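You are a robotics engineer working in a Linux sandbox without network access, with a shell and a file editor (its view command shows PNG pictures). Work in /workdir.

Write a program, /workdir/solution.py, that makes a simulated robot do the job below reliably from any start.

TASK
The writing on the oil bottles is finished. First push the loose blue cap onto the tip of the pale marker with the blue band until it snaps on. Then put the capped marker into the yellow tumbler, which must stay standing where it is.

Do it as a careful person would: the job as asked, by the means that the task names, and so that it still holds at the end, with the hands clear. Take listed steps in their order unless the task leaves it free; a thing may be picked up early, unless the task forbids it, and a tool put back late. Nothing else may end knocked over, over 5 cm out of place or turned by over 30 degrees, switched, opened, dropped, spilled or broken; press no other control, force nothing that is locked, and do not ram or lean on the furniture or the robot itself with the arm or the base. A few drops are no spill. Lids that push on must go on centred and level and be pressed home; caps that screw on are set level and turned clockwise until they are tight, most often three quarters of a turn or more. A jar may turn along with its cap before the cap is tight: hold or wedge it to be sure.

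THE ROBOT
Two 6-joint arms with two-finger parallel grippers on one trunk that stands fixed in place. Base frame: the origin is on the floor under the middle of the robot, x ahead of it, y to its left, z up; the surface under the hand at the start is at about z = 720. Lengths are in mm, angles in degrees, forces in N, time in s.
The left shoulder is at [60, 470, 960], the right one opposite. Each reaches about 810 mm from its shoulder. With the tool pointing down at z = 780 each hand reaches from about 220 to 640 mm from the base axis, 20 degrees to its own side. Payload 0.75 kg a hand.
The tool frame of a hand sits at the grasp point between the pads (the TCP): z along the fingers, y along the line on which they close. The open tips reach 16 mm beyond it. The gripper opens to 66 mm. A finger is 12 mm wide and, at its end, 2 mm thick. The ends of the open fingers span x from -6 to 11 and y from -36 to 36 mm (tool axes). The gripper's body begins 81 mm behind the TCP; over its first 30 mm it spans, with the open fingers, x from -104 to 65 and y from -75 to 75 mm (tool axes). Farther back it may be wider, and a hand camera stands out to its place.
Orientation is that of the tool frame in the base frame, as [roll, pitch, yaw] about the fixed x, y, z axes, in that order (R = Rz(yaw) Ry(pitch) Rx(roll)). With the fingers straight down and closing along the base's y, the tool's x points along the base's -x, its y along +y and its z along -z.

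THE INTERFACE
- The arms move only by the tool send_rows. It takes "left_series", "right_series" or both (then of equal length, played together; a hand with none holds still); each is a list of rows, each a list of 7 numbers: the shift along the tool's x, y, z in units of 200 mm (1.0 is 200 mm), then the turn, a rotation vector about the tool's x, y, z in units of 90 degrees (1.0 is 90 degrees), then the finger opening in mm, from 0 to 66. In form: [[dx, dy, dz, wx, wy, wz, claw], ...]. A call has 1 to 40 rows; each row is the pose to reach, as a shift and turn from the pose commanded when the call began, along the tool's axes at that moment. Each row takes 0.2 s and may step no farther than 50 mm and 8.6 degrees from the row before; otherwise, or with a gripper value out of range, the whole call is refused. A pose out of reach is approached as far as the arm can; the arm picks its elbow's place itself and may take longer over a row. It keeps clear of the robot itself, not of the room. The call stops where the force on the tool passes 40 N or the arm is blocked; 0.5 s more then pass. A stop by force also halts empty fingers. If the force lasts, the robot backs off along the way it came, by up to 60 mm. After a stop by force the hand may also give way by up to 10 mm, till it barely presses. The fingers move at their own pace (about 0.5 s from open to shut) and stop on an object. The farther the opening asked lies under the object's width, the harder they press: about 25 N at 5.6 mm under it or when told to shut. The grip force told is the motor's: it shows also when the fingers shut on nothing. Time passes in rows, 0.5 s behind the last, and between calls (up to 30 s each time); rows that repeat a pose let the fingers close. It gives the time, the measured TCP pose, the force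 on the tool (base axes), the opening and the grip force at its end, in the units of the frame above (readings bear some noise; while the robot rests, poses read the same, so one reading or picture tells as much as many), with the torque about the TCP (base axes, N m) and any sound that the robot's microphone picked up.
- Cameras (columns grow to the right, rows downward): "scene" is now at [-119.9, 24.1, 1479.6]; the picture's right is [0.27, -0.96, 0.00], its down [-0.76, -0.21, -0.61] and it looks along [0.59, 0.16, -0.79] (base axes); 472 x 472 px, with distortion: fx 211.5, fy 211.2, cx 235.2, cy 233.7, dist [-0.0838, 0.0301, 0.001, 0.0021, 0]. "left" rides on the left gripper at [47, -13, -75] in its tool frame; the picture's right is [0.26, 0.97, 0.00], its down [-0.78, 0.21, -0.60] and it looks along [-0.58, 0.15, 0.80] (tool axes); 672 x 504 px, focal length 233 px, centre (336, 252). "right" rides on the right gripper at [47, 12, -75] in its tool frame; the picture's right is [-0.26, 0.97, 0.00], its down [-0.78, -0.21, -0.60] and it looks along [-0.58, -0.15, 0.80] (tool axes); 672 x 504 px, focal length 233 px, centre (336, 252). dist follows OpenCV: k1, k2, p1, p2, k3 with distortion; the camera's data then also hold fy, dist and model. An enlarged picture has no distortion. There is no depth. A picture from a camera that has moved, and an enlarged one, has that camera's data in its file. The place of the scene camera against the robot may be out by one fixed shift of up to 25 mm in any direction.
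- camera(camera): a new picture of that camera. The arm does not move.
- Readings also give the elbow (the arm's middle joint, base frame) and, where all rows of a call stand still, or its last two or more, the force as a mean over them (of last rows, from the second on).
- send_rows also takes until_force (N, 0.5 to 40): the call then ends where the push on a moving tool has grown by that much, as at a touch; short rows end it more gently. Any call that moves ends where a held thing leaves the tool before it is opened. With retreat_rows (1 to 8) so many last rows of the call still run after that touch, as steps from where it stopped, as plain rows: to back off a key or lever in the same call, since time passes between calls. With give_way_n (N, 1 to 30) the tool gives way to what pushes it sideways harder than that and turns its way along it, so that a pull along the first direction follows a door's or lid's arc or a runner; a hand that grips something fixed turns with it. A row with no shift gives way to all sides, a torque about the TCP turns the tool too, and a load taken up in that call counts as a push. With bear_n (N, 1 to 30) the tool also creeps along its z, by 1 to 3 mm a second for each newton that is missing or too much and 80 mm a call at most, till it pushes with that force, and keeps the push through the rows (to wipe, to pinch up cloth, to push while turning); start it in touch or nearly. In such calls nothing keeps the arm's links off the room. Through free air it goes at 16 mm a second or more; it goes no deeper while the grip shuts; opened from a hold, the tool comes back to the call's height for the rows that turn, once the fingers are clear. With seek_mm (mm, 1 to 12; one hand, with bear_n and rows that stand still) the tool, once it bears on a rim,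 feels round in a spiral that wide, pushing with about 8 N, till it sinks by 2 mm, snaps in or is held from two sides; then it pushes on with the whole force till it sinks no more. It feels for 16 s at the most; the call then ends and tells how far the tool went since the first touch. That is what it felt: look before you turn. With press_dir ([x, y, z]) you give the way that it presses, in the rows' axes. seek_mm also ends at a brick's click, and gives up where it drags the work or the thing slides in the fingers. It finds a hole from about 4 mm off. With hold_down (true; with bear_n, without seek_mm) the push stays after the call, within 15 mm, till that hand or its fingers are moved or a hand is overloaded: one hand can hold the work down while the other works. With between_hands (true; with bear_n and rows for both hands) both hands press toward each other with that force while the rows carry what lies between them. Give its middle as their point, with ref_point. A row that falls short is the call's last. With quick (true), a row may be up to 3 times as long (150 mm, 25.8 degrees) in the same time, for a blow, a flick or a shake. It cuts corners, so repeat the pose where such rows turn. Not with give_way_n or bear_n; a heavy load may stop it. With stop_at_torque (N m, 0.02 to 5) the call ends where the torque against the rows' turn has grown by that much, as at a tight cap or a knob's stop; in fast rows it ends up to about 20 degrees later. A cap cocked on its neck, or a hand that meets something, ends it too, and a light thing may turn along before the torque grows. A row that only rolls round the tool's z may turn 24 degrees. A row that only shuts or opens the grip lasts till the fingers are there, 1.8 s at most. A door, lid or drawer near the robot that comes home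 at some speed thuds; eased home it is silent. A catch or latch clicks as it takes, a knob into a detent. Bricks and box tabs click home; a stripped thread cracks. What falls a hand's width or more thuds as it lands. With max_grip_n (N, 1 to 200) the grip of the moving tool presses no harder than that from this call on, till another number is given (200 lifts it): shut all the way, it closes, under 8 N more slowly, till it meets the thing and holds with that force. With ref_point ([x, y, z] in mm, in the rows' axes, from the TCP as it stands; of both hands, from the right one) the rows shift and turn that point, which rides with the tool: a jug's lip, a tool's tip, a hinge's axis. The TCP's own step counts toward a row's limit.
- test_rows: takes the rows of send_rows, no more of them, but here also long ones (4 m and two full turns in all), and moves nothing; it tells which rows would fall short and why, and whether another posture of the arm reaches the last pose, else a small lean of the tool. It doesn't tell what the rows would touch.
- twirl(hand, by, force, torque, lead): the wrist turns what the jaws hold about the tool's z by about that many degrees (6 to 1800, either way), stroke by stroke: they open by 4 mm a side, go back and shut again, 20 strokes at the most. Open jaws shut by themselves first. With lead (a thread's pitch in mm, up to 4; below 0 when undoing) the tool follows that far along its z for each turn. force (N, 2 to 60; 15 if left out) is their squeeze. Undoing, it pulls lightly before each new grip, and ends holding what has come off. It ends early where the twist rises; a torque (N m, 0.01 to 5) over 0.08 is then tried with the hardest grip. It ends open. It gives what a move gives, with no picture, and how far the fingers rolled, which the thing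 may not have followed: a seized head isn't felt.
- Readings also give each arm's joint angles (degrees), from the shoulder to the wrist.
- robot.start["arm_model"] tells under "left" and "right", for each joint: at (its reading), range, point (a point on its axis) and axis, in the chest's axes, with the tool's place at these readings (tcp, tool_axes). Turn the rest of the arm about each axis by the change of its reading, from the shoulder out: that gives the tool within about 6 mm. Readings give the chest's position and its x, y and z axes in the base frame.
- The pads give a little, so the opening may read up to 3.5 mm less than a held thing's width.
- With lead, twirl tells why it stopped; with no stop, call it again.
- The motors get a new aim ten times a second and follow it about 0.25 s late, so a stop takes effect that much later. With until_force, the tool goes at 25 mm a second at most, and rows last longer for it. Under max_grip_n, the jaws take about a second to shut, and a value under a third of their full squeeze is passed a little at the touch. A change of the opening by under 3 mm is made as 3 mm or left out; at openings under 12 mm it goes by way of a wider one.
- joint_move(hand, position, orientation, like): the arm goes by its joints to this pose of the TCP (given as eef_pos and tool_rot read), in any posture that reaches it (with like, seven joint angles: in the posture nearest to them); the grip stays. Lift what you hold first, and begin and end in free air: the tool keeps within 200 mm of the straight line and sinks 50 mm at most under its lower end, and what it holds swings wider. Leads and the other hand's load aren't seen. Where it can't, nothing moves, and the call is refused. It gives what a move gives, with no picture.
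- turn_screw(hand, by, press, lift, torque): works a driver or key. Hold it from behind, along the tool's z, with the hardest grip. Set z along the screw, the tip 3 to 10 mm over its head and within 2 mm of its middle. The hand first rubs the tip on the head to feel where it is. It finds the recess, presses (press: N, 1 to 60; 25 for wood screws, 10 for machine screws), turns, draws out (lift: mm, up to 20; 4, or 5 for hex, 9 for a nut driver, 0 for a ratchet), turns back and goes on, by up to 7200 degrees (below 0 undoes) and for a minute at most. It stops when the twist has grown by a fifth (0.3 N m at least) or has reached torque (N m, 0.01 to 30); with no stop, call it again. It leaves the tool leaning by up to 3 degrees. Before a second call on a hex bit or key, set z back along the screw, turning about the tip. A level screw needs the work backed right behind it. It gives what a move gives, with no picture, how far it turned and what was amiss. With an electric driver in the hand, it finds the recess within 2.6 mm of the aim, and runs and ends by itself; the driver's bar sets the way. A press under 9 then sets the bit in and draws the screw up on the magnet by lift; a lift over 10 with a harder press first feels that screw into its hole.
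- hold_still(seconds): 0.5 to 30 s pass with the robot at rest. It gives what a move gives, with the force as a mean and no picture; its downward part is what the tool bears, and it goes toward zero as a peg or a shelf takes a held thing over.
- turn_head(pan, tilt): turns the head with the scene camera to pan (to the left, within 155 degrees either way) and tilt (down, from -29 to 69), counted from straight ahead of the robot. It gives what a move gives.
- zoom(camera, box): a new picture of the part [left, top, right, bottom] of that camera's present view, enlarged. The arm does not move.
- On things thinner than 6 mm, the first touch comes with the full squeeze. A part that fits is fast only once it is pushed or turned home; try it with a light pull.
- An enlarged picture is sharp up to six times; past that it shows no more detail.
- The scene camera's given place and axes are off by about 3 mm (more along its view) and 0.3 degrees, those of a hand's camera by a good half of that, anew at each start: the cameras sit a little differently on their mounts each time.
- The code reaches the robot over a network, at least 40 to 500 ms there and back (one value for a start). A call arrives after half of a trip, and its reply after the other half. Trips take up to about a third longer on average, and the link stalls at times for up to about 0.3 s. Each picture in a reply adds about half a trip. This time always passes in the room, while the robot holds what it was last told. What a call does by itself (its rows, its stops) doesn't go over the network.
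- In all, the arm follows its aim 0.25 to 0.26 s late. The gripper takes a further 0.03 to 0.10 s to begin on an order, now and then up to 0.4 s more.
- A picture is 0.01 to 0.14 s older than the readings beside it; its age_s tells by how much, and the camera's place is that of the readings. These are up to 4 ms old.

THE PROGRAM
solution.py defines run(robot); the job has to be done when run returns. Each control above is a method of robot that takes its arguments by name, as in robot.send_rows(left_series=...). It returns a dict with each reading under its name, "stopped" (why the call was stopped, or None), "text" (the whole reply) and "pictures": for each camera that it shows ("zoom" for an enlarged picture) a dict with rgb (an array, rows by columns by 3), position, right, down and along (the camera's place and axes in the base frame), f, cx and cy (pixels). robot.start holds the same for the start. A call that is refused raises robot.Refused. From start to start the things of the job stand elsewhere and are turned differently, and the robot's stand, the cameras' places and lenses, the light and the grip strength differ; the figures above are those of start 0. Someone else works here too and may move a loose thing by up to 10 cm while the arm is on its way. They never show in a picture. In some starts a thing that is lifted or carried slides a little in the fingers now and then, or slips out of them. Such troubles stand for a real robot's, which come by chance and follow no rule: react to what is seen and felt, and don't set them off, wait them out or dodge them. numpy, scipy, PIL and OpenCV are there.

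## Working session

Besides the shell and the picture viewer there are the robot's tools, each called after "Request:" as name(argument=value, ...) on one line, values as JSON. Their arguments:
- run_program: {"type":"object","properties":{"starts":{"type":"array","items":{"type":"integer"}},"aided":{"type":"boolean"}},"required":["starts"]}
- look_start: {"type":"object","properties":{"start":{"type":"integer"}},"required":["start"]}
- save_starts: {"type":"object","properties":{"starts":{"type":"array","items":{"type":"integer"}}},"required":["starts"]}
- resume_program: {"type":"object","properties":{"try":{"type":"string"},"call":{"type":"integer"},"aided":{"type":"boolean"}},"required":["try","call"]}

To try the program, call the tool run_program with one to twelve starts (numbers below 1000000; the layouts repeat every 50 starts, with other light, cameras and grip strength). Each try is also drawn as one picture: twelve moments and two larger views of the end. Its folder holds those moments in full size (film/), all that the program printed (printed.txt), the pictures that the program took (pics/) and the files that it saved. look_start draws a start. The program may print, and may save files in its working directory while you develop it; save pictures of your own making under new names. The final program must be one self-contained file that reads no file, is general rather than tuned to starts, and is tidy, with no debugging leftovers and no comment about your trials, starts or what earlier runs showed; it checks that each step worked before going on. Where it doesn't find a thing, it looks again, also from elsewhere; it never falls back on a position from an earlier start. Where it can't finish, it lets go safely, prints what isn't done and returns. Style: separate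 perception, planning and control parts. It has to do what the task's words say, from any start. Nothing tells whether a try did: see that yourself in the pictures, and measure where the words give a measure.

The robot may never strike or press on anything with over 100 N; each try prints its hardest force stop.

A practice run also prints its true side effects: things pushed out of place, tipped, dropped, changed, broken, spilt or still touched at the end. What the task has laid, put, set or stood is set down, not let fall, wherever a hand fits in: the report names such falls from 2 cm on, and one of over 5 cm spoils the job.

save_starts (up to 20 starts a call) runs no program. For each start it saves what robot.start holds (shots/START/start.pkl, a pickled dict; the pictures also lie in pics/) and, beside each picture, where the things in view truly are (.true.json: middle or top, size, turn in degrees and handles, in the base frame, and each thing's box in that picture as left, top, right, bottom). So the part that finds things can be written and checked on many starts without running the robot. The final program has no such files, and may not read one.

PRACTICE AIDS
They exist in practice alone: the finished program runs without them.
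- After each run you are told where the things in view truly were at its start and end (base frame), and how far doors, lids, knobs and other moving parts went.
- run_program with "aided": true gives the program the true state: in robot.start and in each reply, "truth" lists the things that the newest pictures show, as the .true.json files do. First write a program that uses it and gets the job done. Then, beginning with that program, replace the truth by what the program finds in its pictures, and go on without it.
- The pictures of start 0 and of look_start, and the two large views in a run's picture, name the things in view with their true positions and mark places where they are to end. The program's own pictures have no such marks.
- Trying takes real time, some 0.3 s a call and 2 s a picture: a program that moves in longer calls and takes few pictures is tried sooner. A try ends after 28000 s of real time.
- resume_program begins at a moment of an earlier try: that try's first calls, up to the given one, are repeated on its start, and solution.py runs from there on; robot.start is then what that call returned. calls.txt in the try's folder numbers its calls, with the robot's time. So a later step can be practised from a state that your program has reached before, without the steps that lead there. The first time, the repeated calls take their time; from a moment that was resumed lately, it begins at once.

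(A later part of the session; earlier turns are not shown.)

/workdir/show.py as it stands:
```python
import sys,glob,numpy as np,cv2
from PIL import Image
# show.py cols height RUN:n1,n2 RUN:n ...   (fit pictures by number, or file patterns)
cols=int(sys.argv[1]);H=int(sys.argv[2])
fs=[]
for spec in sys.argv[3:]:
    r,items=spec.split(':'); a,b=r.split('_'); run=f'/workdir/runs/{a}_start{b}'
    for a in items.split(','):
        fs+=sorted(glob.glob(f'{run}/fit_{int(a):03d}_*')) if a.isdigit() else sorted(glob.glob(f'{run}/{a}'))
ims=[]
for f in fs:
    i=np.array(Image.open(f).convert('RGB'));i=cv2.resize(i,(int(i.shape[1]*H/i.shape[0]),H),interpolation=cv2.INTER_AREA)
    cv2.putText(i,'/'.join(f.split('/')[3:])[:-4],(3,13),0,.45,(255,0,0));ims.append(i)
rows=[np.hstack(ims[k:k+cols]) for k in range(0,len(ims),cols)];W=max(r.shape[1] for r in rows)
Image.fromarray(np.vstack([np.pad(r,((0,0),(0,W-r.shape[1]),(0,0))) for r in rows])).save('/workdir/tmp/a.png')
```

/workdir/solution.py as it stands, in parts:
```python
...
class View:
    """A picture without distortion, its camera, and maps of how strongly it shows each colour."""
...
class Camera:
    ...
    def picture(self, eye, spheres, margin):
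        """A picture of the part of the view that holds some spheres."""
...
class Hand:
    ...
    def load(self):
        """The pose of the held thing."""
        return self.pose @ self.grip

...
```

Request:
run_program(starts=[0,3,8,4])

```text
start 0: the program ran to its end; ended at 199 s after 112 calls; force stops 0; side effects: none; picture: runs/016_start0/film.png
truly, at the start (base frame, mm): blue marker middle [352.0, 59.0, 729.0], turned -2.0 degrees; yellow tumbler middle [386.0, 231.0, 791.0], turned 48.0 degrees; blue marker cap middle [340.0, -121.0, 738.0], turned -90.0 degrees
truly, at the end (base frame, mm): blue marker middle [396.0, 232.0, 789.0], turned 107.0 degrees; yellow tumbler middle [386.0, 231.0, 791.0], turned 48.0 degrees; blue marker cap middle [413.0, 231.0, 844.0], turned 1.0 degrees; maroon rag middle [617.0, -370.0, 731.0], its own corners [[577.0, -232.0, 721.0], [501.0, -457.0, 727.0], [676.0, -468.0, 724.0], [711.0, -320.0, 725.0]], 63% lying open
truly, parts that move: near sanitiser bottle press disc turns from 0 (shut) to 22 (open) degrees: 14 at the start, 14 to 14 on the way, 14 at the end
Done: the capped marker stands in the tumbler. (fit 29)
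SUM force ['18'] [' snap'] worst [(0.62, (28, 'watch')), (0.63, (16, 'watch'))] ['blue 449.'] (fit 29)

start 3: the program ran to its end; ended at 151 s after 115 calls; force stops 0; side effects: none; picture: runs/016_start3/film.png
truly, at the start (base frame, mm): blue marker middle [352.0, 109.0, 729.0], turned -2.0 degrees; yellow tumbler middle [362.0, 287.0, 791.0], turned 1.0 degrees; blue marker cap middle [340.0, -71.0, 738.0], turned -90.0 degrees
truly, at the end (base frame, mm): blue marker middle [368.0, 298.0, 789.0], turned 94.0 degrees; yellow tumbler middle [362.0, 287.0, 791.0], turned 1.0 degrees; blue marker cap middle [380.0, 308.0, 844.0], turned 16.0 degrees; maroon rag middle [617.0, -321.0, 731.0], its own corners [[577.0, -182.0, 721.0], [501.0, -407.0, 727.0], [676.0, -418.0, 724.0], [711.0, -270.0, 725.0]], 63% lying open
truly, parts that move: near sanitiser bottle press disc turns from 0 (shut) to 22 (open) degrees: 14 at the start, 14 to 14 on the way, 14 at the end
Done: the capped marker stands in the tumbler. (fit 29)
SUM force ['24'] [' snap'] worst [(0.65, (24, 'find_grip')), (0.71, (23, 'sight'))] ['blue 430.'] (fit 29)

start 8: the program ran to its end; ended at 202 s after 123 calls; force stops 0; side effects: none; picture: runs/016_start8/film.png
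truly, at the start (base frame, mm): blue marker middle [302.0, 109.0, 729.0], turned -2.0 degrees; yellow tumbler middle [389.0, 177.0, 791.0], turned 28.0 degrees; blue marker cap middle [290.0, -71.0, 738.0], turned -90.0 degrees
truly, at the end (base frame, mm): blue marker middle [395.0, 165.0, 789.0], turned 121.0 degrees; yellow tumbler middle [389.0, 177.0, 791.0], turned 28.0 degrees; blue marker cap middle [402.0, 151.0, 844.0], turned -133.0 degrees; maroon rag middle [567.0, -320.0, 731.0], its own corners [[527.0, -182.0, 721.0], [451.0, -407.0, 727.0], [626.0, -418.0, 724.0], [661.0, -270.0, 725.0]], 63% lying open; white cap middle [709.0, -440.0, 868.0], turned -107.0 degrees; first oil bottle press disc middle [728.0, -369.0, 882.0], turned to 0.0 degrees (shut 0.0, open 22.0); white cap middle [728.0, -369.0, 868.0], turned -94.0 degrees; near sanitiser bottle press disc middle [711.0, -228.0, 882.0], turned to 14.0 degrees (shut 0.0, open 22.0); white cap middle [712.0, -228.0, 868.0], turned -52.0 degrees
truly, parts that move: near sanitiser bottle press disc turns from 0 (shut) to 22 (open) degrees: 14 at the start, 14 to 14 on the way, 14 at the end; first oil bottle press disc turns from 0 (shut) to 22 (open) degrees: 0 at the start, 0 to 0 on the way, 0 at the end; fourth oil bottle press disc turns from 0 (shut) to 22 (open) degrees: 0 at the start, 0 to 0 on the way, 0 at the end
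Done: the capped marker stands in the tumbler. (fit 29)
SUM force ['24'] [' snap'] worst [(0.69, (28, 'watch')), (0.79, (16, 'watch'))] ['blue 471.'] (fit 29)

start 4: the program ran to its end; ended at 153 s after 113 calls; force stops 0; side effects: none; picture: runs/016_start4/film.png
truly, at the start (base frame, mm): blue marker middle [402.0, 59.0, 729.0], turned -2.0 degrees; yellow tumbler middle [519.0, 144.0, 791.0], turned -156.0 degrees; blue marker cap middle [390.0, -121.0, 738.0], turned -90.0 degrees
truly, at the end (base frame, mm): blue marker middle [519.0, 143.0, 789.0], turned 40.0 degrees; yellow tumbler middle [519.0, 144.0, 791.0], turned -156.0 degrees; blue marker cap middle [518.0, 144.0, 846.0], turned 150.0 degrees
truly, parts that move: near sanitiser bottle press disc turns from 0 (shut) to 22 (open) degrees: 14 at the start, 14 to 14 on the way, 14 at the end
Done: the capped marker stands in the tumbler. (fit 29)
SUM force ['21'] [' snap'] worst [(0.7, (24, 'find_grip')), (0.71, (28, 'watch'))] ['blue 502.'] (fit 29)
```

```bash
cd /workdir; python show.py 3 330 016_0:22,23,24,26 016_8:24,26; cp tmp/a.png tmp/b.png;  python show.py 2 330 016_0:27,28 016_8:27,28; for s in 0 3 8 4; do grep -E "^fetch|^  at|^  grip|^stow|rear" runs/016_start$s/debug.txt | tail -8; echo; done
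```

```text
  rear [ 355.4 -121.1  750.7] [ -0.    0.1 -57.3]
fetch capped marker cost 0.6
  at [-1.2  0.5 -0.1  0.2 -0.2  0. ] 30.4
  grip left [-0.1 -0.8  0.3 -0.9 -0.5  0.9] [3.3 0.8 6.7] [28.8 -1.  49.5] 19.2
  grip left [-0.2 -0.  -0.1  0.   0.   0.5] [3.4 0.8 6.6] [28.8 -1.  49.6] 19.2
stow [ -8.    0.  -56.7] [ 21.1  -5.2 -53. ] gap 15.651219291873534
  rear [399.1 227.6 892.2] [ -8.   -0.5 -56.7]
  rear [395.6 228.8 793. ] [ -8.   -0.4 -56.7]

  rear [310.3 -56.3 749.7] [ -0.1   0.  -57.3]
fetch capped marker cost 0.0
  at [ 1.   1.   1.2 -0.2  0.4 -0. ] 30.4
  grip left [ 0.8  0.   0.  -1.6 -0.1  0.7] [ 0.2 -0.1  4.1] [19.5 -1.6 53.9] 19.1
  grip left [-0.2  0.1 -0.2 -0.  -0.   0.3] [ 0.3 -0.2  3.9] [19.5 -1.6 53.9] 19.1
stow [ -6.9  -4.  -56.7] [ 10.5   5.5 -56.1] gap 16.05747379586037
  rear [387.2 300.8 893.1] [ -6.6  -3.8 -56.8]
  rear [376.1 301.7 791.4] [ -7.   -4.  -56.7]

  rear [418.8 -85.2 748.2] [  1.   -0.4 -57.3]
fetch capped marker cost 2.7
  at [-0.6  1.4 -1.5 -0.2  0.1 -0. ] 30.4
  grip left [-2.6 -1.8 -1.1 -0.5  1.7 -2.1] [2.4 3.2 6.5] [28.3 -1.7 49.8] 20.2
  grip left [-0.  -0.2  0.1 -0.  -0.  -1.6] [2.3 3.2 6.7] [28.3 -1.7 49.8] 20.2
stow [ -4.    6.9 -56.7] [  3.6 -21.2 -53.1] gap 17.220864359569678
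  rear [379.6 167.9 890. ] [ -4.4   6.9 -56.7]
  rear [377.7 169.9 795.9] [ -3.6   6.4 -56.8]

  rear [370.2 -31.9 751.3] [  0.2   0.4 -57.3]
fetch capped marker cost 0.0
  at [-0.3  0.6 -1.3 -0.1  0.2 -0.2] 30.2
  grip left [2.1 1.6 0.5 1.3 0.2 1.1] [4.5 1.6 5.9] [19.8 -1.3 53.8] 18.6
  grip left [-0.   0.   0.   0.1  0.1 -2.4] [4.5 1.7 5.9] [19.9 -1.3 53.7] 18.6
stow [  0.    0.  -57.3] [ 17.8  -9.  -53.7] gap 17.812080941079213
  rear [544.6 141.  889.1] [  0.2   0.1 -57.3]
  rear [539.7 138.4 790.6] [ -0.5  -0.4 -57.3]
```

View /workdir/runs/016_start0/film.png

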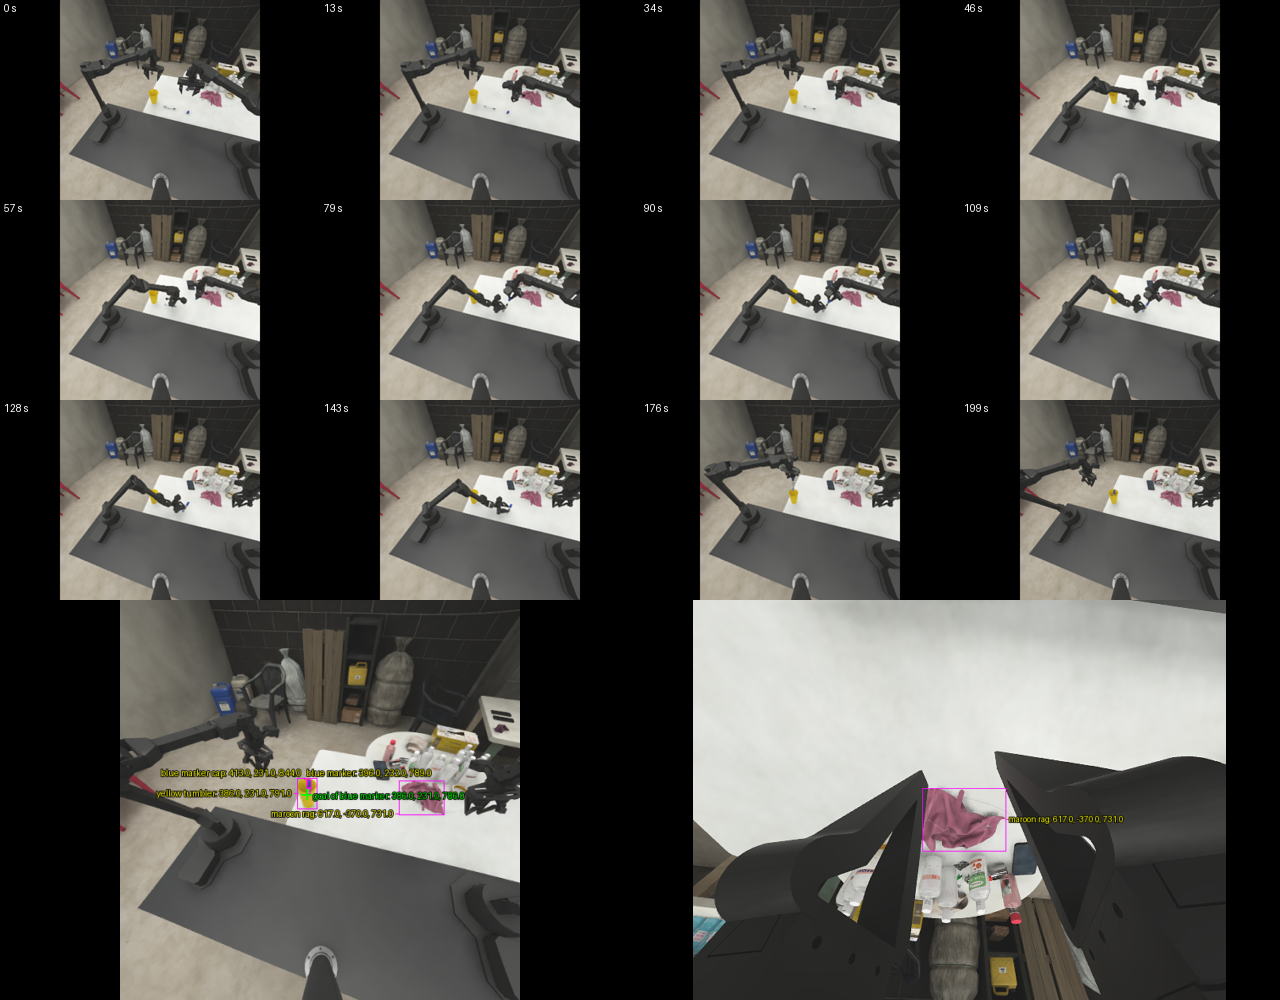

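View /workdir/tmp/b.png

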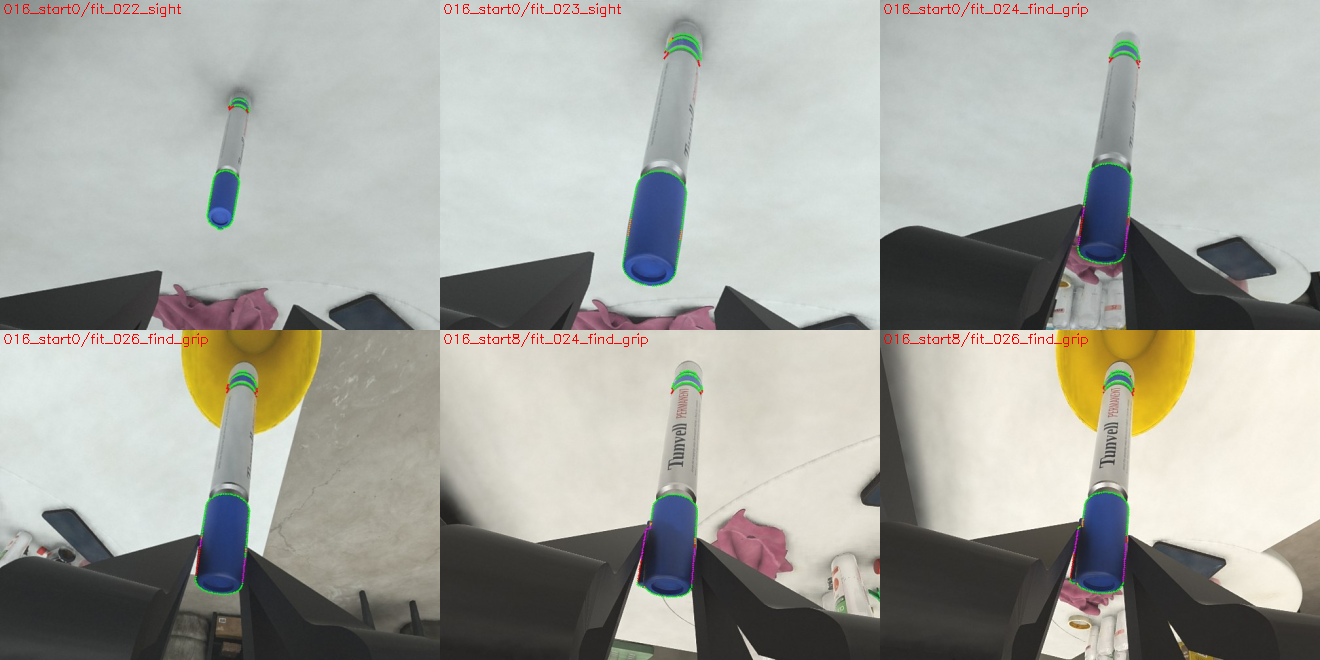

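Request:
run_program(starts=[50,51,52,53,54,55,56,57,58,59,60,61])

```text
start 50: the program ran to its end; ended at 168 s after 114 calls; force stops 0; side effects: none; picture: runs/017_start50/film.png
truly, at the start (base frame, mm): blue marker middle [352.0, 59.0, 729.0], turned -2.0 degrees; yellow tumbler middle [386.0, 231.0, 791.0], turned 48.0 degrees; blue marker cap middle [340.0, -121.0, 738.0], turned -90.0 degrees
truly, at the end (base frame, mm): blue marker middle [394.0, 225.0, 789.0], turned 84.0 degrees; yellow tumbler middle [386.0, 231.0, 791.0], turned 48.0 degrees; blue marker cap middle [408.0, 217.0, 843.0], turned -9.0 degrees; maroon rag middle [617.0, -371.0, 731.0], its own corners [[577.0, -232.0, 721.0], [501.0, -457.0, 727.0], [676.0, -468.0, 724.0], [711.0, -320.0, 725.0]], 63% lying open
truly, parts that move: near sanitiser bottle press disc turns from 0 (shut) to 22 (open) degrees: 14 at the start, 14 to 14 on the way, 14 at the end
Done: the capped marker stands in the tumbler. (fit 29)
SUM force ['21'] [' snap'] worst [(0.68, (28, 'watch')), (0.76, (12, 'find_grip'))] ['blue 486.'] (fit 29)

start 51: the program ran to its end; ended at 182 s after 120 calls; force stops 0; side effects: none; picture: runs/017_start51/film.png
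truly, at the start (base frame, mm): blue marker middle [402.0, 109.0, 729.0], turned -2.0 degrees; yellow tumbler middle [451.0, 284.0, 791.0], turned 156.0 degrees; blue marker cap middle [390.0, -71.0, 738.0], turned -90.0 degrees
truly, at the end (base frame, mm): blue marker middle [457.0, 279.0, 788.0], turned 79.0 degrees; yellow tumbler middle [451.0, 284.0, 791.0], turned 156.0 degrees; blue marker cap middle [473.0, 270.0, 843.0], turned -17.0 degrees
truly, parts that move: near sanitiser bottle press disc turns from 0 (shut) to 22 (open) degrees: 14 at the start, 14 to 14 on the way, 14 at the end
Done: the capped marker stands in the tumbler. (fit 29)
SUM force ['21'] [' snap'] worst [(0.69, (28, 'watch')), (0.76, (16, 'watch'))] ['blue 454.'] (fit 29)

start 52: the program ran to its end; ended at 165 s after 114 calls; force stops 0; side effects: none; picture: runs/017_start52/film.png
truly, at the start (base frame, mm): blue marker middle [352.0, 109.0, 729.0], turned -2.0 degrees; yellow tumbler middle [322.0, 296.0, 791.0], turned 117.0 degrees; blue marker cap middle [340.0, -71.0, 738.0], turned -90.0 degrees
truly, at the end (base frame, mm): blue marker middle [332.0, 295.0, 789.0], turned 91.0 degrees; yellow tumbler middle [322.0, 296.0, 791.0], turned 117.0 degrees; blue marker cap middle [349.0, 294.0, 844.0], turned 1.0 degrees; maroon rag middle [617.0, -321.0, 731.0], its own corners [[577.0, -182.0, 721.0], [501.0, -407.0, 727.0], [676.0, -418.0, 724.0], [711.0, -270.0, 725.0]], 63% lying open
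truly, parts that move: near sanitiser bottle press disc turns from 0 (shut) to 22 (open) degrees: 14 at the start, 14 to 14 on the way, 14 at the end
Done: the capped marker stands in the tumbler. (fit 29)
SUM force ['24'] [' snap'] worst [(0.68, (24, 'find_grip')), (0.68, (28, 'watch'))] ['blue 430.'] (fit 29)

start 53: the program ran to its end; ended at 156 s after 114 calls; force stops 0; side effects: none; picture: runs/017_start53/film.png
truly, at the start (base frame, mm): blue marker middle [352.0, 109.0, 729.0], turned -2.0 degrees; yellow tumbler middle [362.0, 287.0, 791.0], turned 1.0 degrees; blue marker cap middle [340.0, -71.0, 738.0], turned -90.0 degrees
truly, at the end (base frame, mm): blue marker middle [371.0, 291.0, 789.0], turned 104.0 degrees; yellow tumbler middle [362.0, 287.0, 791.0], turned 1.0 degrees; blue marker cap middle [388.0, 293.0, 843.0], turned 4.0 degrees; maroon rag middle [617.0, -320.0, 731.0], its own corners [[577.0, -182.0, 721.0], [501.0, -407.0, 727.0], [676.0, -418.0, 724.0], [711.0, -270.0, 725.0]], 63% lying open
truly, parts that move: near sanitiser bottle press disc turns from 0 (shut) to 22 (open) degrees: 14 at the start, 14 to 14 on the way, 14 at the end
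Done: the capped marker stands in the tumbler. (fit 29)
SUM force ['21'] [' snap'] worst [(0.67, (28, 'watch')), (0.8, (16, 'watch'))] ['blue 446.'] (fit 29)

start 54: the program ran to its end; ended at 150 s after 108 calls; force stops 0; side effects: none; picture: runs/017_start54/film.png
truly, at the start (base frame, mm): blue marker middle [402.0, 59.0, 729.0], turned -2.0 degrees; yellow tumbler middle [519.0, 144.0, 791.0], turned -156.0 degrees; blue marker cap middle [390.0, -121.0, 738.0], turned -90.0 degrees
truly, at the end (base frame, mm): blue marker middle [507.0, 141.0, 789.0], turned 74.0 degrees; yellow tumbler middle [519.0, 144.0, 791.0], turned -156.0 degrees; blue marker cap middle [492.0, 140.0, 844.0], turned 2.0 degrees
truly, parts that move: near sanitiser bottle press disc turns from 0 (shut) to 22 (open) degrees: 14 at the start, 14 to 14 on the way, 14 at the end
Done: the capped marker stands in the tumbler. (fit 29)
SUM force ['12'] [' snap'] worst [(0.61, (28, 'watch')), (0.64, (24, 'find_grip'))] ['blue 435.'] (fit 29)

start 55: the program ran to its end; ended at 260 s after 216 calls; force stops 0; side effects: none; picture: runs/017_start55/film.png
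truly, at the start (base frame, mm): blue marker middle [352.0, 59.0, 729.0], turned -2.0 degrees; yellow tumbler middle [389.0, 240.0, 791.0], turned 121.0 degrees; blue marker cap middle [340.0, -121.0, 738.0], turned -90.0 degrees
truly, at the end (base frame, mm): blue marker middle [302.0, -29.0, 785.0], turned 30.0 degrees; yellow tumbler middle [389.0, 240.0, 791.0], turned 121.0 degrees; blue marker cap middle [302.0, -30.0, 842.0], turned -42.0 degrees; maroon rag middle [617.0, -370.0, 731.0], its own corners [[577.0, -232.0, 721.0], [501.0, -457.0, 727.0], [676.0, -468.0, 724.0], [711.0, -320.0, 725.0]], 63% lying open
truly, parts that move: near sanitiser bottle press disc turns from 0 (shut) to 22 (open) degrees: 14 at the start, 14 to 14 on the way, 14 at the end
Trouble: the capped marker is not seen in the left hand (fit 28)
Trouble: the capped marker is not seen where it should be (fit 35)
Trouble: the capped marker is not seen in the left hand (fit 41)
Trouble: the capped marker is not seen in the left hand (fit 47)
Trouble: the capped marker is not seen where it should be (fit 54)
Trouble: the left hand doesn't see the capped marker (fit 65)
Trouble: the capped marker is not seen in the left hand (fit 76)
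Trouble: the capped marker is not seen in the left hand (fit 82)
Trouble: the capped marker is not seen in the left hand (fit 88)
Trouble: the capped marker is not seen in the left hand (fit 94)
Trouble: the capped marker is not seen in the left hand (fit 100)
Trouble: the capped marker is not seen in the left hand (fit 106)
Trouble: the capped marker is not seen in the left hand (fit 112)
Trouble: the capped marker is not seen in the left hand (fit 118)
Not done: the marker is not in the tumbler. (fit 118)
SUM force ['21'] [' snap'] worst [(0.03, (46, 'find_grip')), (0.04, (40, 'find_grip'))] [] (fit 118)

start 56: the program ran to its end; ended at 160 s after 139 calls; force stops 0; side effects: none; picture: runs/017_start56/film.png
truly, at the start (base frame, mm): blue marker middle [402.0, 59.0, 729.0], turned -2.0 degrees; yellow tumbler middle [499.0, 30.0, 791.0], turned -19.0 degrees; blue marker cap middle [390.0, -121.0, 738.0], turned -90.0 degrees
truly, at the end (base frame, mm): blue marker middle [355.0, 58.0, 729.0], turned 0.0 degrees; yellow tumbler middle [499.0, 30.0, 791.0], turned -19.0 degrees; blue marker cap middle [345.0, -121.0, 738.0], turned -99.0 degrees
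truly, parts that move: near sanitiser bottle press disc turns from 0 (shut) to 22 (open) degrees: 14 at the start, 14 to 14 on the way, 14 at the end
Trouble: the marker is not seen in the left hand (fit 15)
Trouble: the marker is not seen in the left hand (fit 22)
Trouble: the marker is not seen in the left hand (fit 29)
Trouble: the marker is not seen in the left hand (fit 42)
Trouble: the marker is not seen in the left hand (fit 49)
Trouble: the marker is not seen in the left hand (fit 56)
Trouble: the marker is not seen in the left hand (fit 69)
Trouble: the marker is not seen in the left hand (fit 76)
Not done: the cap is not snapped onto the marker. (fit 76)
Not done: the marker is not in the tumbler. (fit 76)
SUM force [] [] worst [(0.0, (12, 'find_grip')), (0.0, (13, 'find_grip'))] [] (fit 76)

start 57: the program ran to its end; ended at 156 s after 116 calls; force stops 0; side effects: none; picture: runs/017_start57/film.png
truly, at the start (base frame, mm): blue marker middle [402.0, 59.0, 729.0], turned -2.0 degrees; yellow tumbler middle [458.0, 191.0, 791.0], turned 92.0 degrees; blue marker cap middle [390.0, -121.0, 738.0], turned -90.0 degrees
truly, at the end (base frame, mm): blue marker middle [468.0, 191.0, 789.0], turned 104.0 degrees; yellow tumbler middle [458.0, 191.0, 791.0], turned 92.0 degrees; blue marker cap middle [485.0, 192.0, 843.0], turned 13.0 degrees
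truly, parts that move: near sanitiser bottle press disc turns from 0 (shut) to 22 (open) degrees: 14 at the start, 14 to 14 on the way, 14 at the end
Done: the capped marker stands in the tumbler. (fit 29)
SUM force ['21'] [' snap'] worst [(0.59, (28, 'watch')), (0.7, (24, 'find_grip'))] ['blue 417.'] (fit 29)

start 58: the program ran to its end; ended at 242 s after 139 calls; force stops 0; side effects: none; picture: runs/017_start58/film.png
truly, at the start (base frame, mm): blue marker middle [302.0, 109.0, 729.0], turned -2.0 degrees; yellow tumbler middle [389.0, 177.0, 791.0], turned 28.0 degrees; blue marker cap middle [290.0, -71.0, 738.0], turned -90.0 degrees
truly, at the end (base frame, mm): blue marker middle [401.0, 176.0, 789.0], turned 113.0 degrees; yellow tumbler middle [389.0, 177.0, 791.0], turned 28.0 degrees; blue marker cap middle [415.0, 169.0, 844.0], turned -19.0 degrees; maroon rag middle [567.0, -321.0, 731.0], its own corners [[527.0, -182.0, 721.0], [451.0, -407.0, 727.0], [626.0, -418.0, 724.0], [661.0, -270.0, 725.0]], 63% lying open; second oil bottle press disc middle [709.0, -441.0, 882.0], turned to 0.0 degrees (shut 0.0, open 22.0); white cap middle [709.0, -441.0, 868.0], turned -107.0 degrees
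truly, parts that move: near sanitiser bottle press disc turns from 0 (shut) to 22 (open) degrees: 14 at the start, 14 to 14 on the way, 14 at the end; fourth oil bottle press disc turns from 0 (shut) to 22 (open) degrees: 0 at the start, 0 to 0 on the way, 0 at the end; first oil bottle press disc turns from 0 (shut) to 22 (open) degrees: 0 at the start, 0 to 0 on the way, 0 at the end; second oil bottle press disc turns from 0 (shut) to 22 (open) degrees: 0 at the start, 0 to 0 on the way, 0 at the end
Trouble: there is no place to stand the marker (fit 12)
Done: the capped marker stands in the tumbler. (fit 39)
SUM force ['18'] [' snap'] worst [(0.62, (38, 'watch')), (0.72, (26, 'watch'))] ['blue 458.'] (fit 39)

start 59: the program ran to its end; ended at 201 s after 115 calls; force stops 0; side effects: none; picture: runs/017_start59/film.png
truly, at the start (base frame, mm): blue marker middle [352.0, 59.0, 729.0], turned -2.0 degrees; yellow tumbler middle [286.0, 202.0, 791.0], turned 69.0 degrees; blue marker cap middle [340.0, -121.0, 738.0], turned -90.0 degrees
truly, at the end (base frame, mm): blue marker middle [295.0, 198.0, 789.0], turned 77.0 degrees; yellow tumbler middle [286.0, 202.0, 791.0], turned 69.0 degrees; blue marker cap middle [310.0, 191.0, 843.0], turned -15.0 degrees; maroon rag middle [617.0, -370.0, 731.0], its own corners [[577.0, -232.0, 721.0], [501.0, -457.0, 727.0], [676.0, -468.0, 724.0], [711.0, -320.0, 725.0]], 63% lying open
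truly, parts that move: near sanitiser bottle press disc turns from 0 (shut) to 22 (open) degrees: 14 at the start, 14 to 14 on the way, 14 at the end; first oil bottle press disc turns from 0 (shut) to 22 (open) degrees: 0 at the start, 0 to 0 on the way, 0 at the end
Done: the capped marker stands in the tumbler. (fit 29)
SUM force ['21'] [' snap'] worst [(0.66, (24, 'find_grip')), (0.69, (4, 'sight'))] ['blue 444.'] (fit 29)

start 60: the program ran to its end; ended at 162 s after 112 calls; force stops 0; side effects: none; picture: runs/017_start60/film.png
truly, at the start (base frame, mm): blue marker middle [402.0, 59.0, 729.0], turned -2.0 degrees; yellow tumbler middle [432.0, 225.0, 791.0], turned -98.0 degrees; blue marker cap middle [390.0, -121.0, 738.0], turned -90.0 degrees
truly, at the end (base frame, mm): blue marker middle [443.0, 226.0, 789.0], turned 91.0 degrees; yellow tumbler middle [432.0, 225.0, 791.0], turned -98.0 degrees; blue marker cap middle [459.0, 228.0, 844.0], turned -2.0 degrees
truly, parts that move: near sanitiser bottle press disc turns from 0 (shut) to 22 (open) degrees: 14 at the start, 14 to 14 on the way, 14 at the end
Done: the capped marker stands in the tumbler. (fit 29)
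SUM force ['24'] [' snap'] worst [(0.65, (28, 'watch')), (0.67, (24, 'find_grip'))] ['blue 421.'] (fit 29)

start 61: the program ran to its end; ended at 226 s after 141 calls; force stops 0; side effects: none; picture: runs/017_start61/film.png
truly, at the start (base frame, mm): blue marker middle [402.0, 59.0, 729.0], turned -2.0 degrees; yellow tumbler middle [487.0, 42.0, 791.0], turned 69.0 degrees; blue marker cap middle [390.0, -121.0, 738.0], turned -90.0 degrees
truly, at the end (base frame, mm): blue marker middle [476.0, 47.0, 789.0], turned 54.0 degrees; yellow tumbler middle [487.0, 42.0, 791.0], turned 69.0 degrees; blue marker cap middle [462.0, 54.0, 844.0], turned -29.0 degrees; maroon rag middle [667.0, -371.0, 731.0], its own corners [[627.0, -232.0, 721.0], [551.0, -457.0, 727.0], [726.0, -468.0, 724.0], [761.0, -320.0, 725.0]], 63% lying open
truly, parts that move: near sanitiser bottle press disc turns from 0 (shut) to 22 (open) degrees: 14 at the start, 14 to 14 on the way, 14 at the end
Done: the capped marker stands in the tumbler. (fit 36)
SUM force ['24'] [' snap'] worst [(0.76, (35, 'watch')), (0.77, (23, 'watch'))] ['blue 451.'] (fit 36)
```

```bash
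cd /workdir; cut -c1-200 runs/017_start55/debug.txt | sed -n '40,100p'; echo ......; cut -c1-200 runs/017_start56/debug.txt | sed -n '1,50p'; python show.py 3 330 017_55:22,23,24,25,26,35; cp tmp/a.png tmp/b.png; python show.py 3 330 017_56:7,9,10,11,12,13
```

```text
  rear [298.9 -89.3 722. ] [ -6.    6.8 -56.6]
  fit 17 watch ['loosely capped marker'] agree [[105], [166], [106]] differ [[19], [32], [24]]
   left grip step [ 0.2 -0.5 -0.  -0.3 -0.1 -3.7] offsets [ -0.2  -0.1  -0.1   0.5   1.1  -1.8   2.1 -10.8   1.4]
  rear [298.7 -89.5 722.5] [ -6.5   6.6 -56.5]
   F 6 [-0.  -0.1 -0.  -0.  -0.   0. ] [2.5, 2.8, 6.3] [-0.6, 0.0, 1.9]
   F 9 [ 0.  -0.2 -0.  -0.  -0.   0. ] [9.4, 8.5, 10.6] [0.2, -0.9, 1.8]
   F 12 [-0.  -0.9  0.2  0.1 -0.   0.1] [3.8, 1.9, 12.4] [-0.4, 0.0, 3.1]
   F 15 [ 0.  -1.1  0.2  0.2 -0.   0. ] [2.7, 0.0, 13.8] [-0.3, 0.0, 2.6]
   F 18 [ 0.5 -1.6  0.4  0.3  0.1  0. ] [-0.4, -5.2, 15.7] [-0.2, -0.1, 1.6]
   >> 72 send_rows None ['heard: snap']
   F 21 [ 0.5 -1.3  0.7  0.2  0.1  0. ] [10.9, 10.1, 18.9] [-1.3, -0.7, 5.4]
  fit 18 find_grip ['capped marker'] agree [[178]] differ [[14]]
  grip left [-0.5  0.1  0.  -0.   0.4 -6.9] [-62.2   2.4   2.8] [56.9  0.2  6.9] 16.3
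  fit 19 watch ['capped marker'] agree [[94], [158]] differ [[26], [25]]
   left grip step [-0.1  0.1 -0.1  0.2  0.  -6.7] offsets [ -0.1  -0.1  -0.2   0.6   1.2  -1.9   2.3 -10.6   1.4]
  rear [ 296.1 -130.4  748.5] [  0.4   0.5 -57.3]
fetch capped marker cost 0.8
  fit 20 confirm ['tumbler'] agree [[65]] differ [[11]]
  fit 21 confirm ['capped marker'] agree [[20]] differ [[10]]
  fit 22 sight ['capped marker'] agree [[120]] differ [[32]]
  offsets left [ -0.1  -0.   -0.    0.2   1.3  -1.7   2.9 -11.9   2. ] sd [0.7 0.6 0.7 0.6 0.6 1.3 7.3 4.4 3.4]
  fit 23 sight ['capped marker'] agree [[121]] differ [[92]]
  offsets left [ -0.   -0.    0.   -0.3   1.5  -1.8   3.3 -13.    2.5] sd [0.7 0.5 0.7 0.6 0.7 1.4 7.3 3.9 3.4]
  at [ 1.6  0.6  0.1 -0.3  0.3  0.2] 30.4
  fit 24 find_grip ['capped marker'] agree [[40]] differ [[102]]
  fit 25 find_grip ['capped marker'] agree [[22]] differ [[37]]
  fit 26 find_grip ['capped marker'] agree [[52]] differ [[123]]
  fit 27 find_grip ['capped marker'] agree [[13]] differ [[61]]
  fit 28 find_grip ['capped marker'] agree [[18]] differ [[41]]
Trouble: the capped marker is not seen in the left hand
  fit 29 confirm ['tumbler'] agree [[110]] differ [[2]]
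survey 25 {'tumbler': array([388.2, 228.1, 790.7])}
  fit 30 find_grip ['capped marker'] agree [[96]] differ [[92]]
  fit 31 find_grip ['capped marker'] agree [[33]] differ [[57]]
  fit 32 find_grip ['capped marker'] agree [[98]] differ [[95]]
  fit 33 find_grip ['capped marker'] agree [[24]] differ [[59]]
  fit 34 find_grip ['capped marker'] agree [[26]] differ [[58]]
  grip left [ 0.6 -2.8  0.1 -0.6 -0.6  0.8] [0.9 2.8 6. ] [28.7 -0.8 49.6] 18.7
  fit 35 watch ['capped marker'] agree [[16], [64]] differ [[6], [97]]
Trouble: the capped marker is not seen where it should be
  fit 36 confirm ['tumbler'] agree [[92]] differ [[8]]
survey 25 {'tumbler': array([388.2, 227.8, 790.7])}
  fit 37 find_grip ['capped marker'] agree [[65]] differ [[119]]
  fit 38 find_grip ['capped marker'] agree [[64]] differ [[119]]
  fit 39 find_grip ['capped marker'] agree [[20]] differ [[56]]
  fit 40 find_grip ['capped marker'] agree [[2]] differ [[44]]
  fit 41 find_grip ['capped marker'] agree [[31]] differ [[47]]
Trouble: the capped marker is not seen in the left hand
  fit 42 confirm ['tumbler'] agree [[74]] differ [[10]]
survey 25 {'tumbler': array([388.2, 227.9, 790.7])}
  fit 43 find_grip ['capped marker'] agree [[52]] differ [[121]]
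  fit 44 find_grip ['capped marker'] agree [[19]] differ [[54]]
  fit 45 find_grip ['capped marker'] agree [[55]] differ [[122]]
  fit 46 find_grip ['capped marker'] agree [[1]] differ [[32]]
  fit 47 find_grip ['capped marker'] agree [[27]] differ [[52]]
Trouble: the capped marker is not seen in the left hand
  fit 48 confirm ['tumbler'] agree [[78]] differ [[10]]
survey 25 {'tumbler': array([388.2, 227.8, 790.7])}
  fit 49 find_grip ['capped marker'] agree [[96]] differ [[89]]
  fit 50 find_grip ['capped marker'] agree [[38]] differ [[80]]
  fit 51 find_grip ['capped marker'] agree [[100]] differ [[81]]
......
  fit 1 gauge ['tumbler', 'marker', 'cap'] agree [[174, 83, 42], [106, 85, 0], [42, 40, 72]] differ [[26, 2, 0], [25, 2, 0], [15, 0, 2]]
survey 21 {'tumbler': array([501.8,  35.8, 790.7]), 'marker': array([404.2,  64.2, 729. ]), 'cap': array([ 392.9, -115.3,  738. ])}
fetch cap cost 0.0
  fit 2 confirm ['tumbler'] agree [[177]] differ [[23]]
  fit 3 confirm ['cap'] agree [[75]] differ [[0]]
  fit 4 sight ['cap'] agree [[94]] differ [[19]]
  offsets right [-0.4  0.  -0.   1.4  0.9  0.5  5.2 -0.7  0.5] sd [0.8 0.6 0.9 0.6 1.2 3.6 6.4 6.9 3.9]
  fit 5 sight ['cap'] agree [[113]] differ [[10]]
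  offsets right [-0.4 -0.1 -0.   1.7  0.9  1.   5.8 -0.2  0.7] sd [0.8 0.5 0.8 0.5 1.  3.4 5.6 5.7 3.6]
  at [ 1.3 -0.4  1.   0.   0.3  0.2] 30.0
  fit 6 find_grip ['cap'] agree [[71]] differ [[17]]
  grip right [-0.5 -0.6  0.3 -0.6  0.8  1. ] [-0.4  0.6 -2.5] [-1.3 -0.6 57.3] 18.5
fetch marker cost inf
  move cost 1.1 left
  move cost 5.4 right
  fit 7 confirm ['tumbler'] agree [[179]] differ [[21]]
  fit 8 confirm ['marker'] agree [[86]] differ [[2]]
  fit 9 sight ['marker'] agree [[154]] differ [[2]]
  offsets left [ 0.1 -0.  -0.  -0.1 -0.1 -1.2  0.3  0.2  0.1] sd [0.9 0.5 0.8 1.7 1.4 1.7 9.2 8.5 3.9]
  fit 10 sight ['marker'] agree [[106]] differ [[13]]
  offsets left [ 0.3 -0.  -0.  -0.7 -0.2 -0.9  2.5  1.4  0.3] sd [0.8 0.6 0.8 1.4 1.4 1.6 7.5 6.2 3.8]
  at [ 1.9 -0.8 -1.7  0.3  0.2  0. ] 30.0
  fit 11 find_grip ['marker'] agree [[6]] differ [[7]]
  fit 12 find_grip ['marker'] agree [[0]] differ [[6]]
  fit 13 find_grip ['marker'] agree [[0]] differ [[5]]
  fit 14 find_grip ['marker'] agree [[4]] differ [[8]]
  fit 15 find_grip ['marker'] agree [[0]] differ [[3]]
Trouble: the marker is not seen in the left hand
  fit 16 find_grip ['cap'] agree [[68]] differ [[22]]
  grip right [-0.3 -0.1 -0.4 -0.1  0.3  0.6] [-0.1  0.6 -2.8] [-1.6 -0.7 57.3] 18.5
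  fit 17 confirm ['tumbler'] agree [[180]] differ [[20]]
survey 21 {'tumbler': array([501.7,  35.8, 790.7])}
  fit 18 find_grip ['marker'] agree [[7]] differ [[6]]
  fit 19 find_grip ['marker'] agree [[0]] differ [[6]]
  fit 20 find_grip ['marker'] agree [[0]] differ [[5]]
  fit 21 find_grip ['marker'] agree [[0]] differ [[1]]
  fit 22 find_grip ['marker'] agree [[0]] differ [[0]]
Trouble: the marker is not seen in the left hand
  fit 23 find_grip ['cap'] agree [[72]] differ [[19]]
  grip right [-0.3 -0.1 -0.4 -0.1  0.3 -0. ] [ 0.2  0.8 -3.2] [-2.  -0.9 57.3] 18.5
  fit 24 confirm ['tumbler'] agree [[181]] differ [[19]]
survey 21 {'tumbler': array([501.7,  35.8, 790.7])}
  fit 25 find_grip ['marker'] agree [[5]] differ [[6]]
  fit 26 find_grip ['marker'] agree [[0]] differ [[6]]
  fit 27 find_grip ['marker'] agree [[0]] differ [[6]]
  fit 28 find_grip ['marker'] agree [[0]] differ [[2]]
  fit 29 find_grip ['marker'] agree [[0]] differ [[0]]
Trouble: the marker is not seen in the left hand
  fit 30 confirm ['tumbler'] agree [[181]] differ [[19]]
survey 21 {'tumbler': array([501.7,  35.7, 790.7])}
```

View /workdir/tmp/b.png

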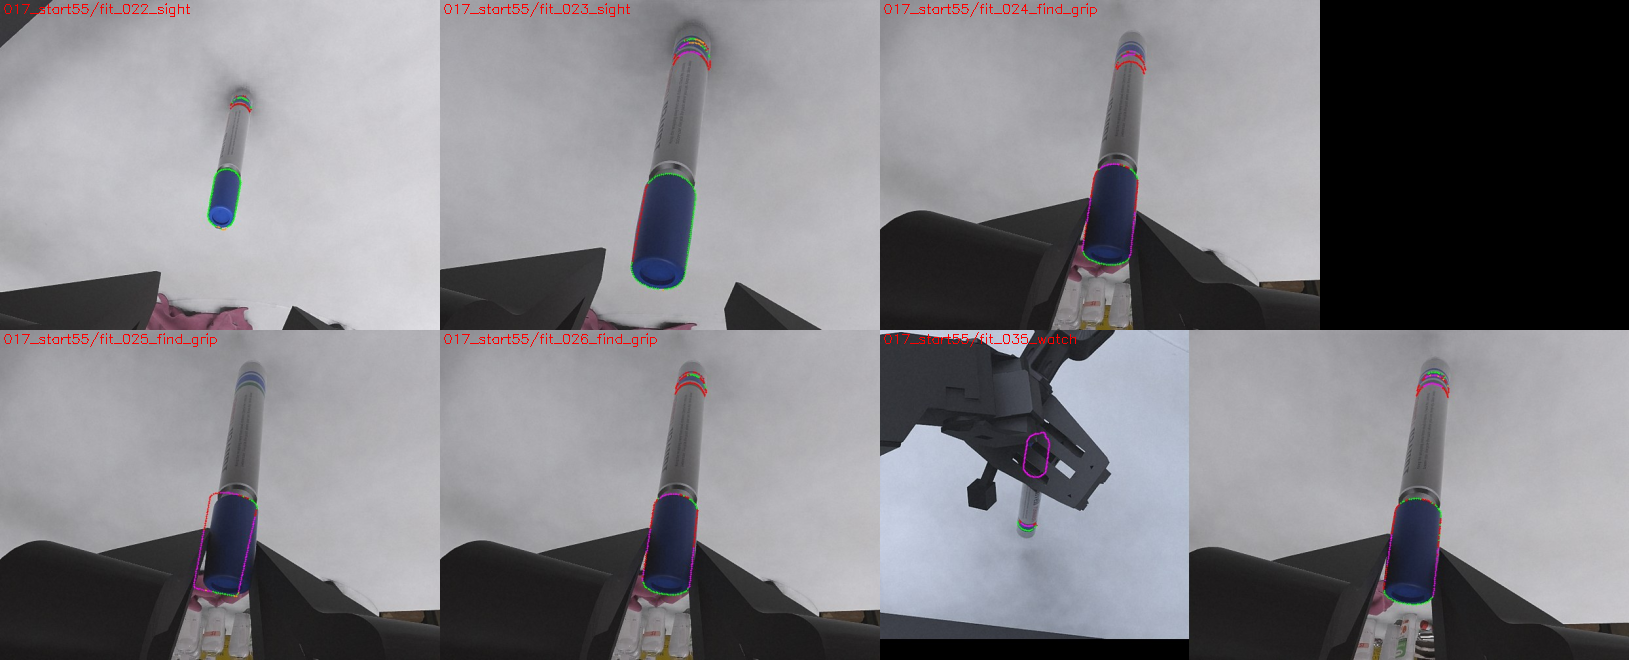

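View /workdir/tmp/a.png

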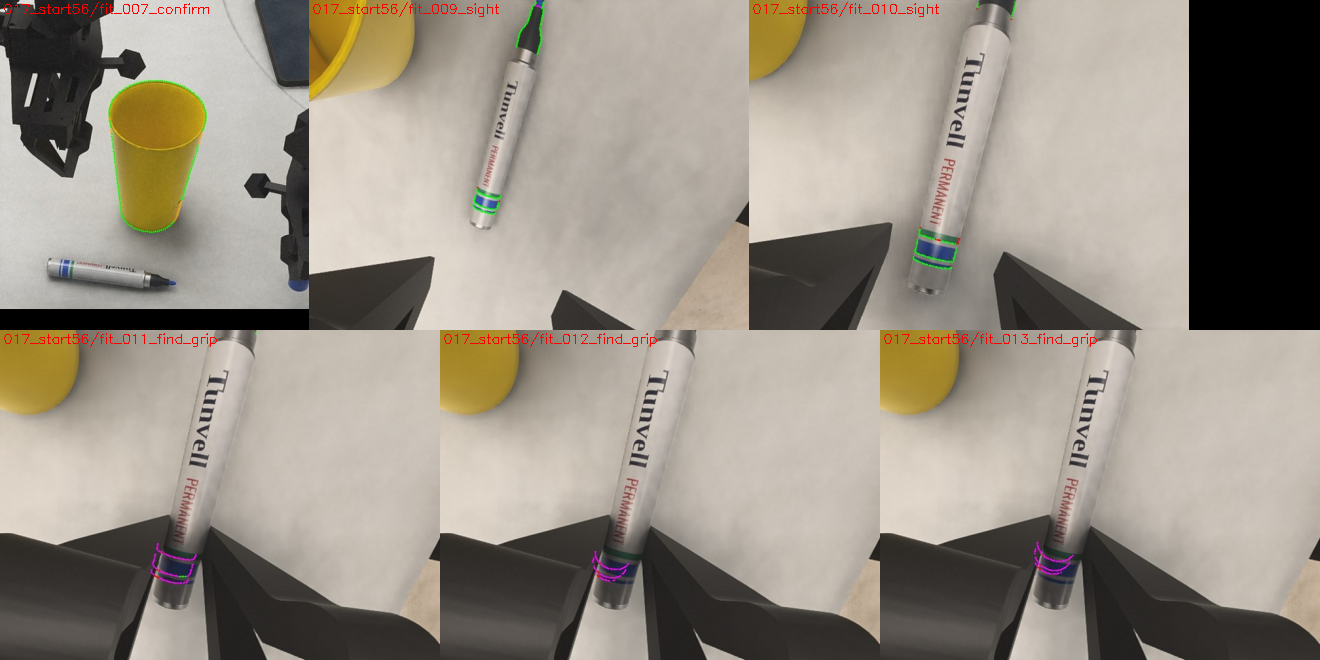

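```bash
cd /workdir; ls runs/017_start55/pics | head -8; ls runs/017_start55/pics | wc -l; grep -n zoom runs/017_start55/calls.txt | sed -n '34,44p'; grep -n zoom runs/017_start56/calls.txt | sed -n '12,20p'; cat runs/017_start55/pics/$(ls runs/017_start55/pics | grep json | tail -1)
```

```text
000_left.json
000_left.png
000_right.json
000_right.png
000_scene.json
000_scene.png
003_zoom.json
003_zoom.png
170
80:80 97.8 s zoom
86:86 115.1 s zoom
87:87 115.3 s zoom
88:88 115.5 s zoom
90:90 118.1 s zoom
97:97 128.1 s zoom
100:100 130.9 s zoom
102:102 134.3 s zoom
103:103 134.9 s zoom
104:104 135.1 s zoom
108:108 139.1 s zoom
16:16 10.3 s zoom
21:21 17.3 s zoom
23:23 21.6 s zoom
24:24 21.7 s zoom
25:25 21.8 s zoom
27:27 25.0 s zoom
32:32 32.0 s zoom
35:35 34.9 s zoom
36:36 35.1 s zoom
{"position": [242.9, 9.2, 934.8], "right": [0.5357, 0.8394, -0.0918], "down": [0.5003, -0.2279, 0.8353], "along": [0.6803, -0.4934, -0.5421], "f": 408.5, "cx": 343.0, "cy": 375.8, "age_s": 0.068}
```

```bash
cd /workdir; cat > replay.py <<'E'
# replay.py RUNDIR : re-runs a try's own solution.py on its recorded replies and stores the inputs of its fits
import sys,os,json,pickle,inspect,types,numpy as np
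from PIL import Image
run=os.path.abspath(sys.argv[1]);src=open(run+'/solution.py').read().split('# ---- development only')[0]
import __main__ as M
exec(src,M.__dict__);run_program=M.run;run=os.path.abspath(sys.argv[1])
M.print=lambda *a:None
log=pickle.load(open(run+'/log.pkl','rb'))
class End(Exception):pass
class Robot:
    class Refused(Exception):pass
    start=pickle.load(open(run+'/start.pkl','rb'));k=0
    def __getattr__(s,name):
        def call(**a):
            if Robot.k>=len(log) or log[Robot.k]['name']!=name: raise End(Robot.k)
            e=log[Robot.k];Robot.k+=1;r=dict(e['reply'])
            if name=='zoom':
                f=f"{run}/pics/{e['n']:03d}_zoom";p={k:(np.array(v) if isinstance(v,list) else v) for k,v in json.load(open(f+'.json')).items()}
                p['rgb']=np.array(Image.open(f+'.png').convert('RGB'));p['file']=f;r['pictures']={'zoom':p}
            return r
        return call
_vi=View.__init__
def vi(s,picture,white,camera): _vi(s,picture,white,camera);s.file,s.white=picture['file'],white
View.__init__=vi
View.__getstate__=lambda s:dict(file=s.file,white=s.white,camera=s.camera)
data=[];_f=M.fit;_g=M.find_grip
def fit(views,things,*a,**k):
    who=inspect.stack()[1].function
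    if who not in('search_table','find_grip'): data.append((who,pickle.dumps((views,things,a,k))))
    return _f(views,things,*a,**k)
def find_grip(*a): data.append(('find_grip',pickle.dumps(a)));return _g(*a)
try: run_program(Robot())
except End as e: sys.stdout.write(f'end {e} of {len(log)}\n')
os.makedirs('/workdir/data',exist_ok=True);pickle.dump(data,open('/workdir/data/'+os.path.basename(run)+'.pkl','wb'));sys.stdout.write(f'{run} {len(data)} {Robot.k}/{len(log)}\n')
E
time python replay.py runs/017_start55; (ls -d runs/016* runs/017* | grep -v start55 | OMP_NUM_THREADS=1 xargs -P2 -n1 python replay.py) 2>&1 | tail -20
```

```text
  File "<string>", line 739, in confirm
  File "<string>", line 722, in look
  File "<string>", line 668, in picture
  File "/workdir/replay.py", line 18, in call
    f=f"{run}/pics/{e['n']:03d}_zoom";p={k:(np.array(v) if isinstance(v,list) else v) for k,v in json.load(open(f+'.json')).items()}
                                                                                                           ~~~~^^^^^^^^^^^
FileNotFoundError: [Errno 2] No such file or directory: '/workdir/runs/017_start60/pics/012_zoom.json'
Traceback (most recent call last):
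  File "/workdir/replay.py", line 32, in <module>
    try: run_program(Robot())
         ~~~~~~~~~~~^^^^^^^^^
  File "<string>", line 1772, in run
  File "<string>", line 1702, in go_on
  File "<string>", line 749, in gauge
  File "<string>", line 722, in look
  File "<string>", line 668, in picture
  File "/workdir/replay.py", line 18, in call
    f=f"{run}/pics/{e['n']:03d}_zoom";p={k:(np.array(v) if isinstance(v,list) else v) for k,v in json.load(open(f+'.json')).items()}
                                                                                                           ~~~~^^^^^^^^^^^
FileNotFoundError: [Errno 2] No such file or directory: '/workdir/runs/017_start61/pics/009_zoom.json'Traceback (most recent call last):
  File "/workdir/replay.py", line 32, in <module>
    try: run_program(Robot())
         ~~~~~~~~~~~^^^^^^^^^
  File "<string>", line 1772, in run
  File "<string>", line 1707, in go_on
  File "<string>", line 1596, in fetch
  File "<string>", line 1535, in pick
  File "<string>", line 1420, in confirm
  File "<string>", line 739, in confirm
  File "<string>", line 722, in look
  File "<string>", line 668, in picture
  File "/workdir/replay.py", line 18, in call
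    f=f"{run}/pics/{e['n']:03d}_zoom";p={k:(np.array(v) if isinstance(v,list) else v) for k,v in json.load(open(f+'.json')).items()}
                                                                                                           ~~~~^^^^^^^^^^^
FileNotFoundError: [Errno 2] No such file or directory: '/workdir/runs/017_start55/pics/012_zoom.json'

real	0m1.697s
user	0m1.718s
sys	0m0.119s
```

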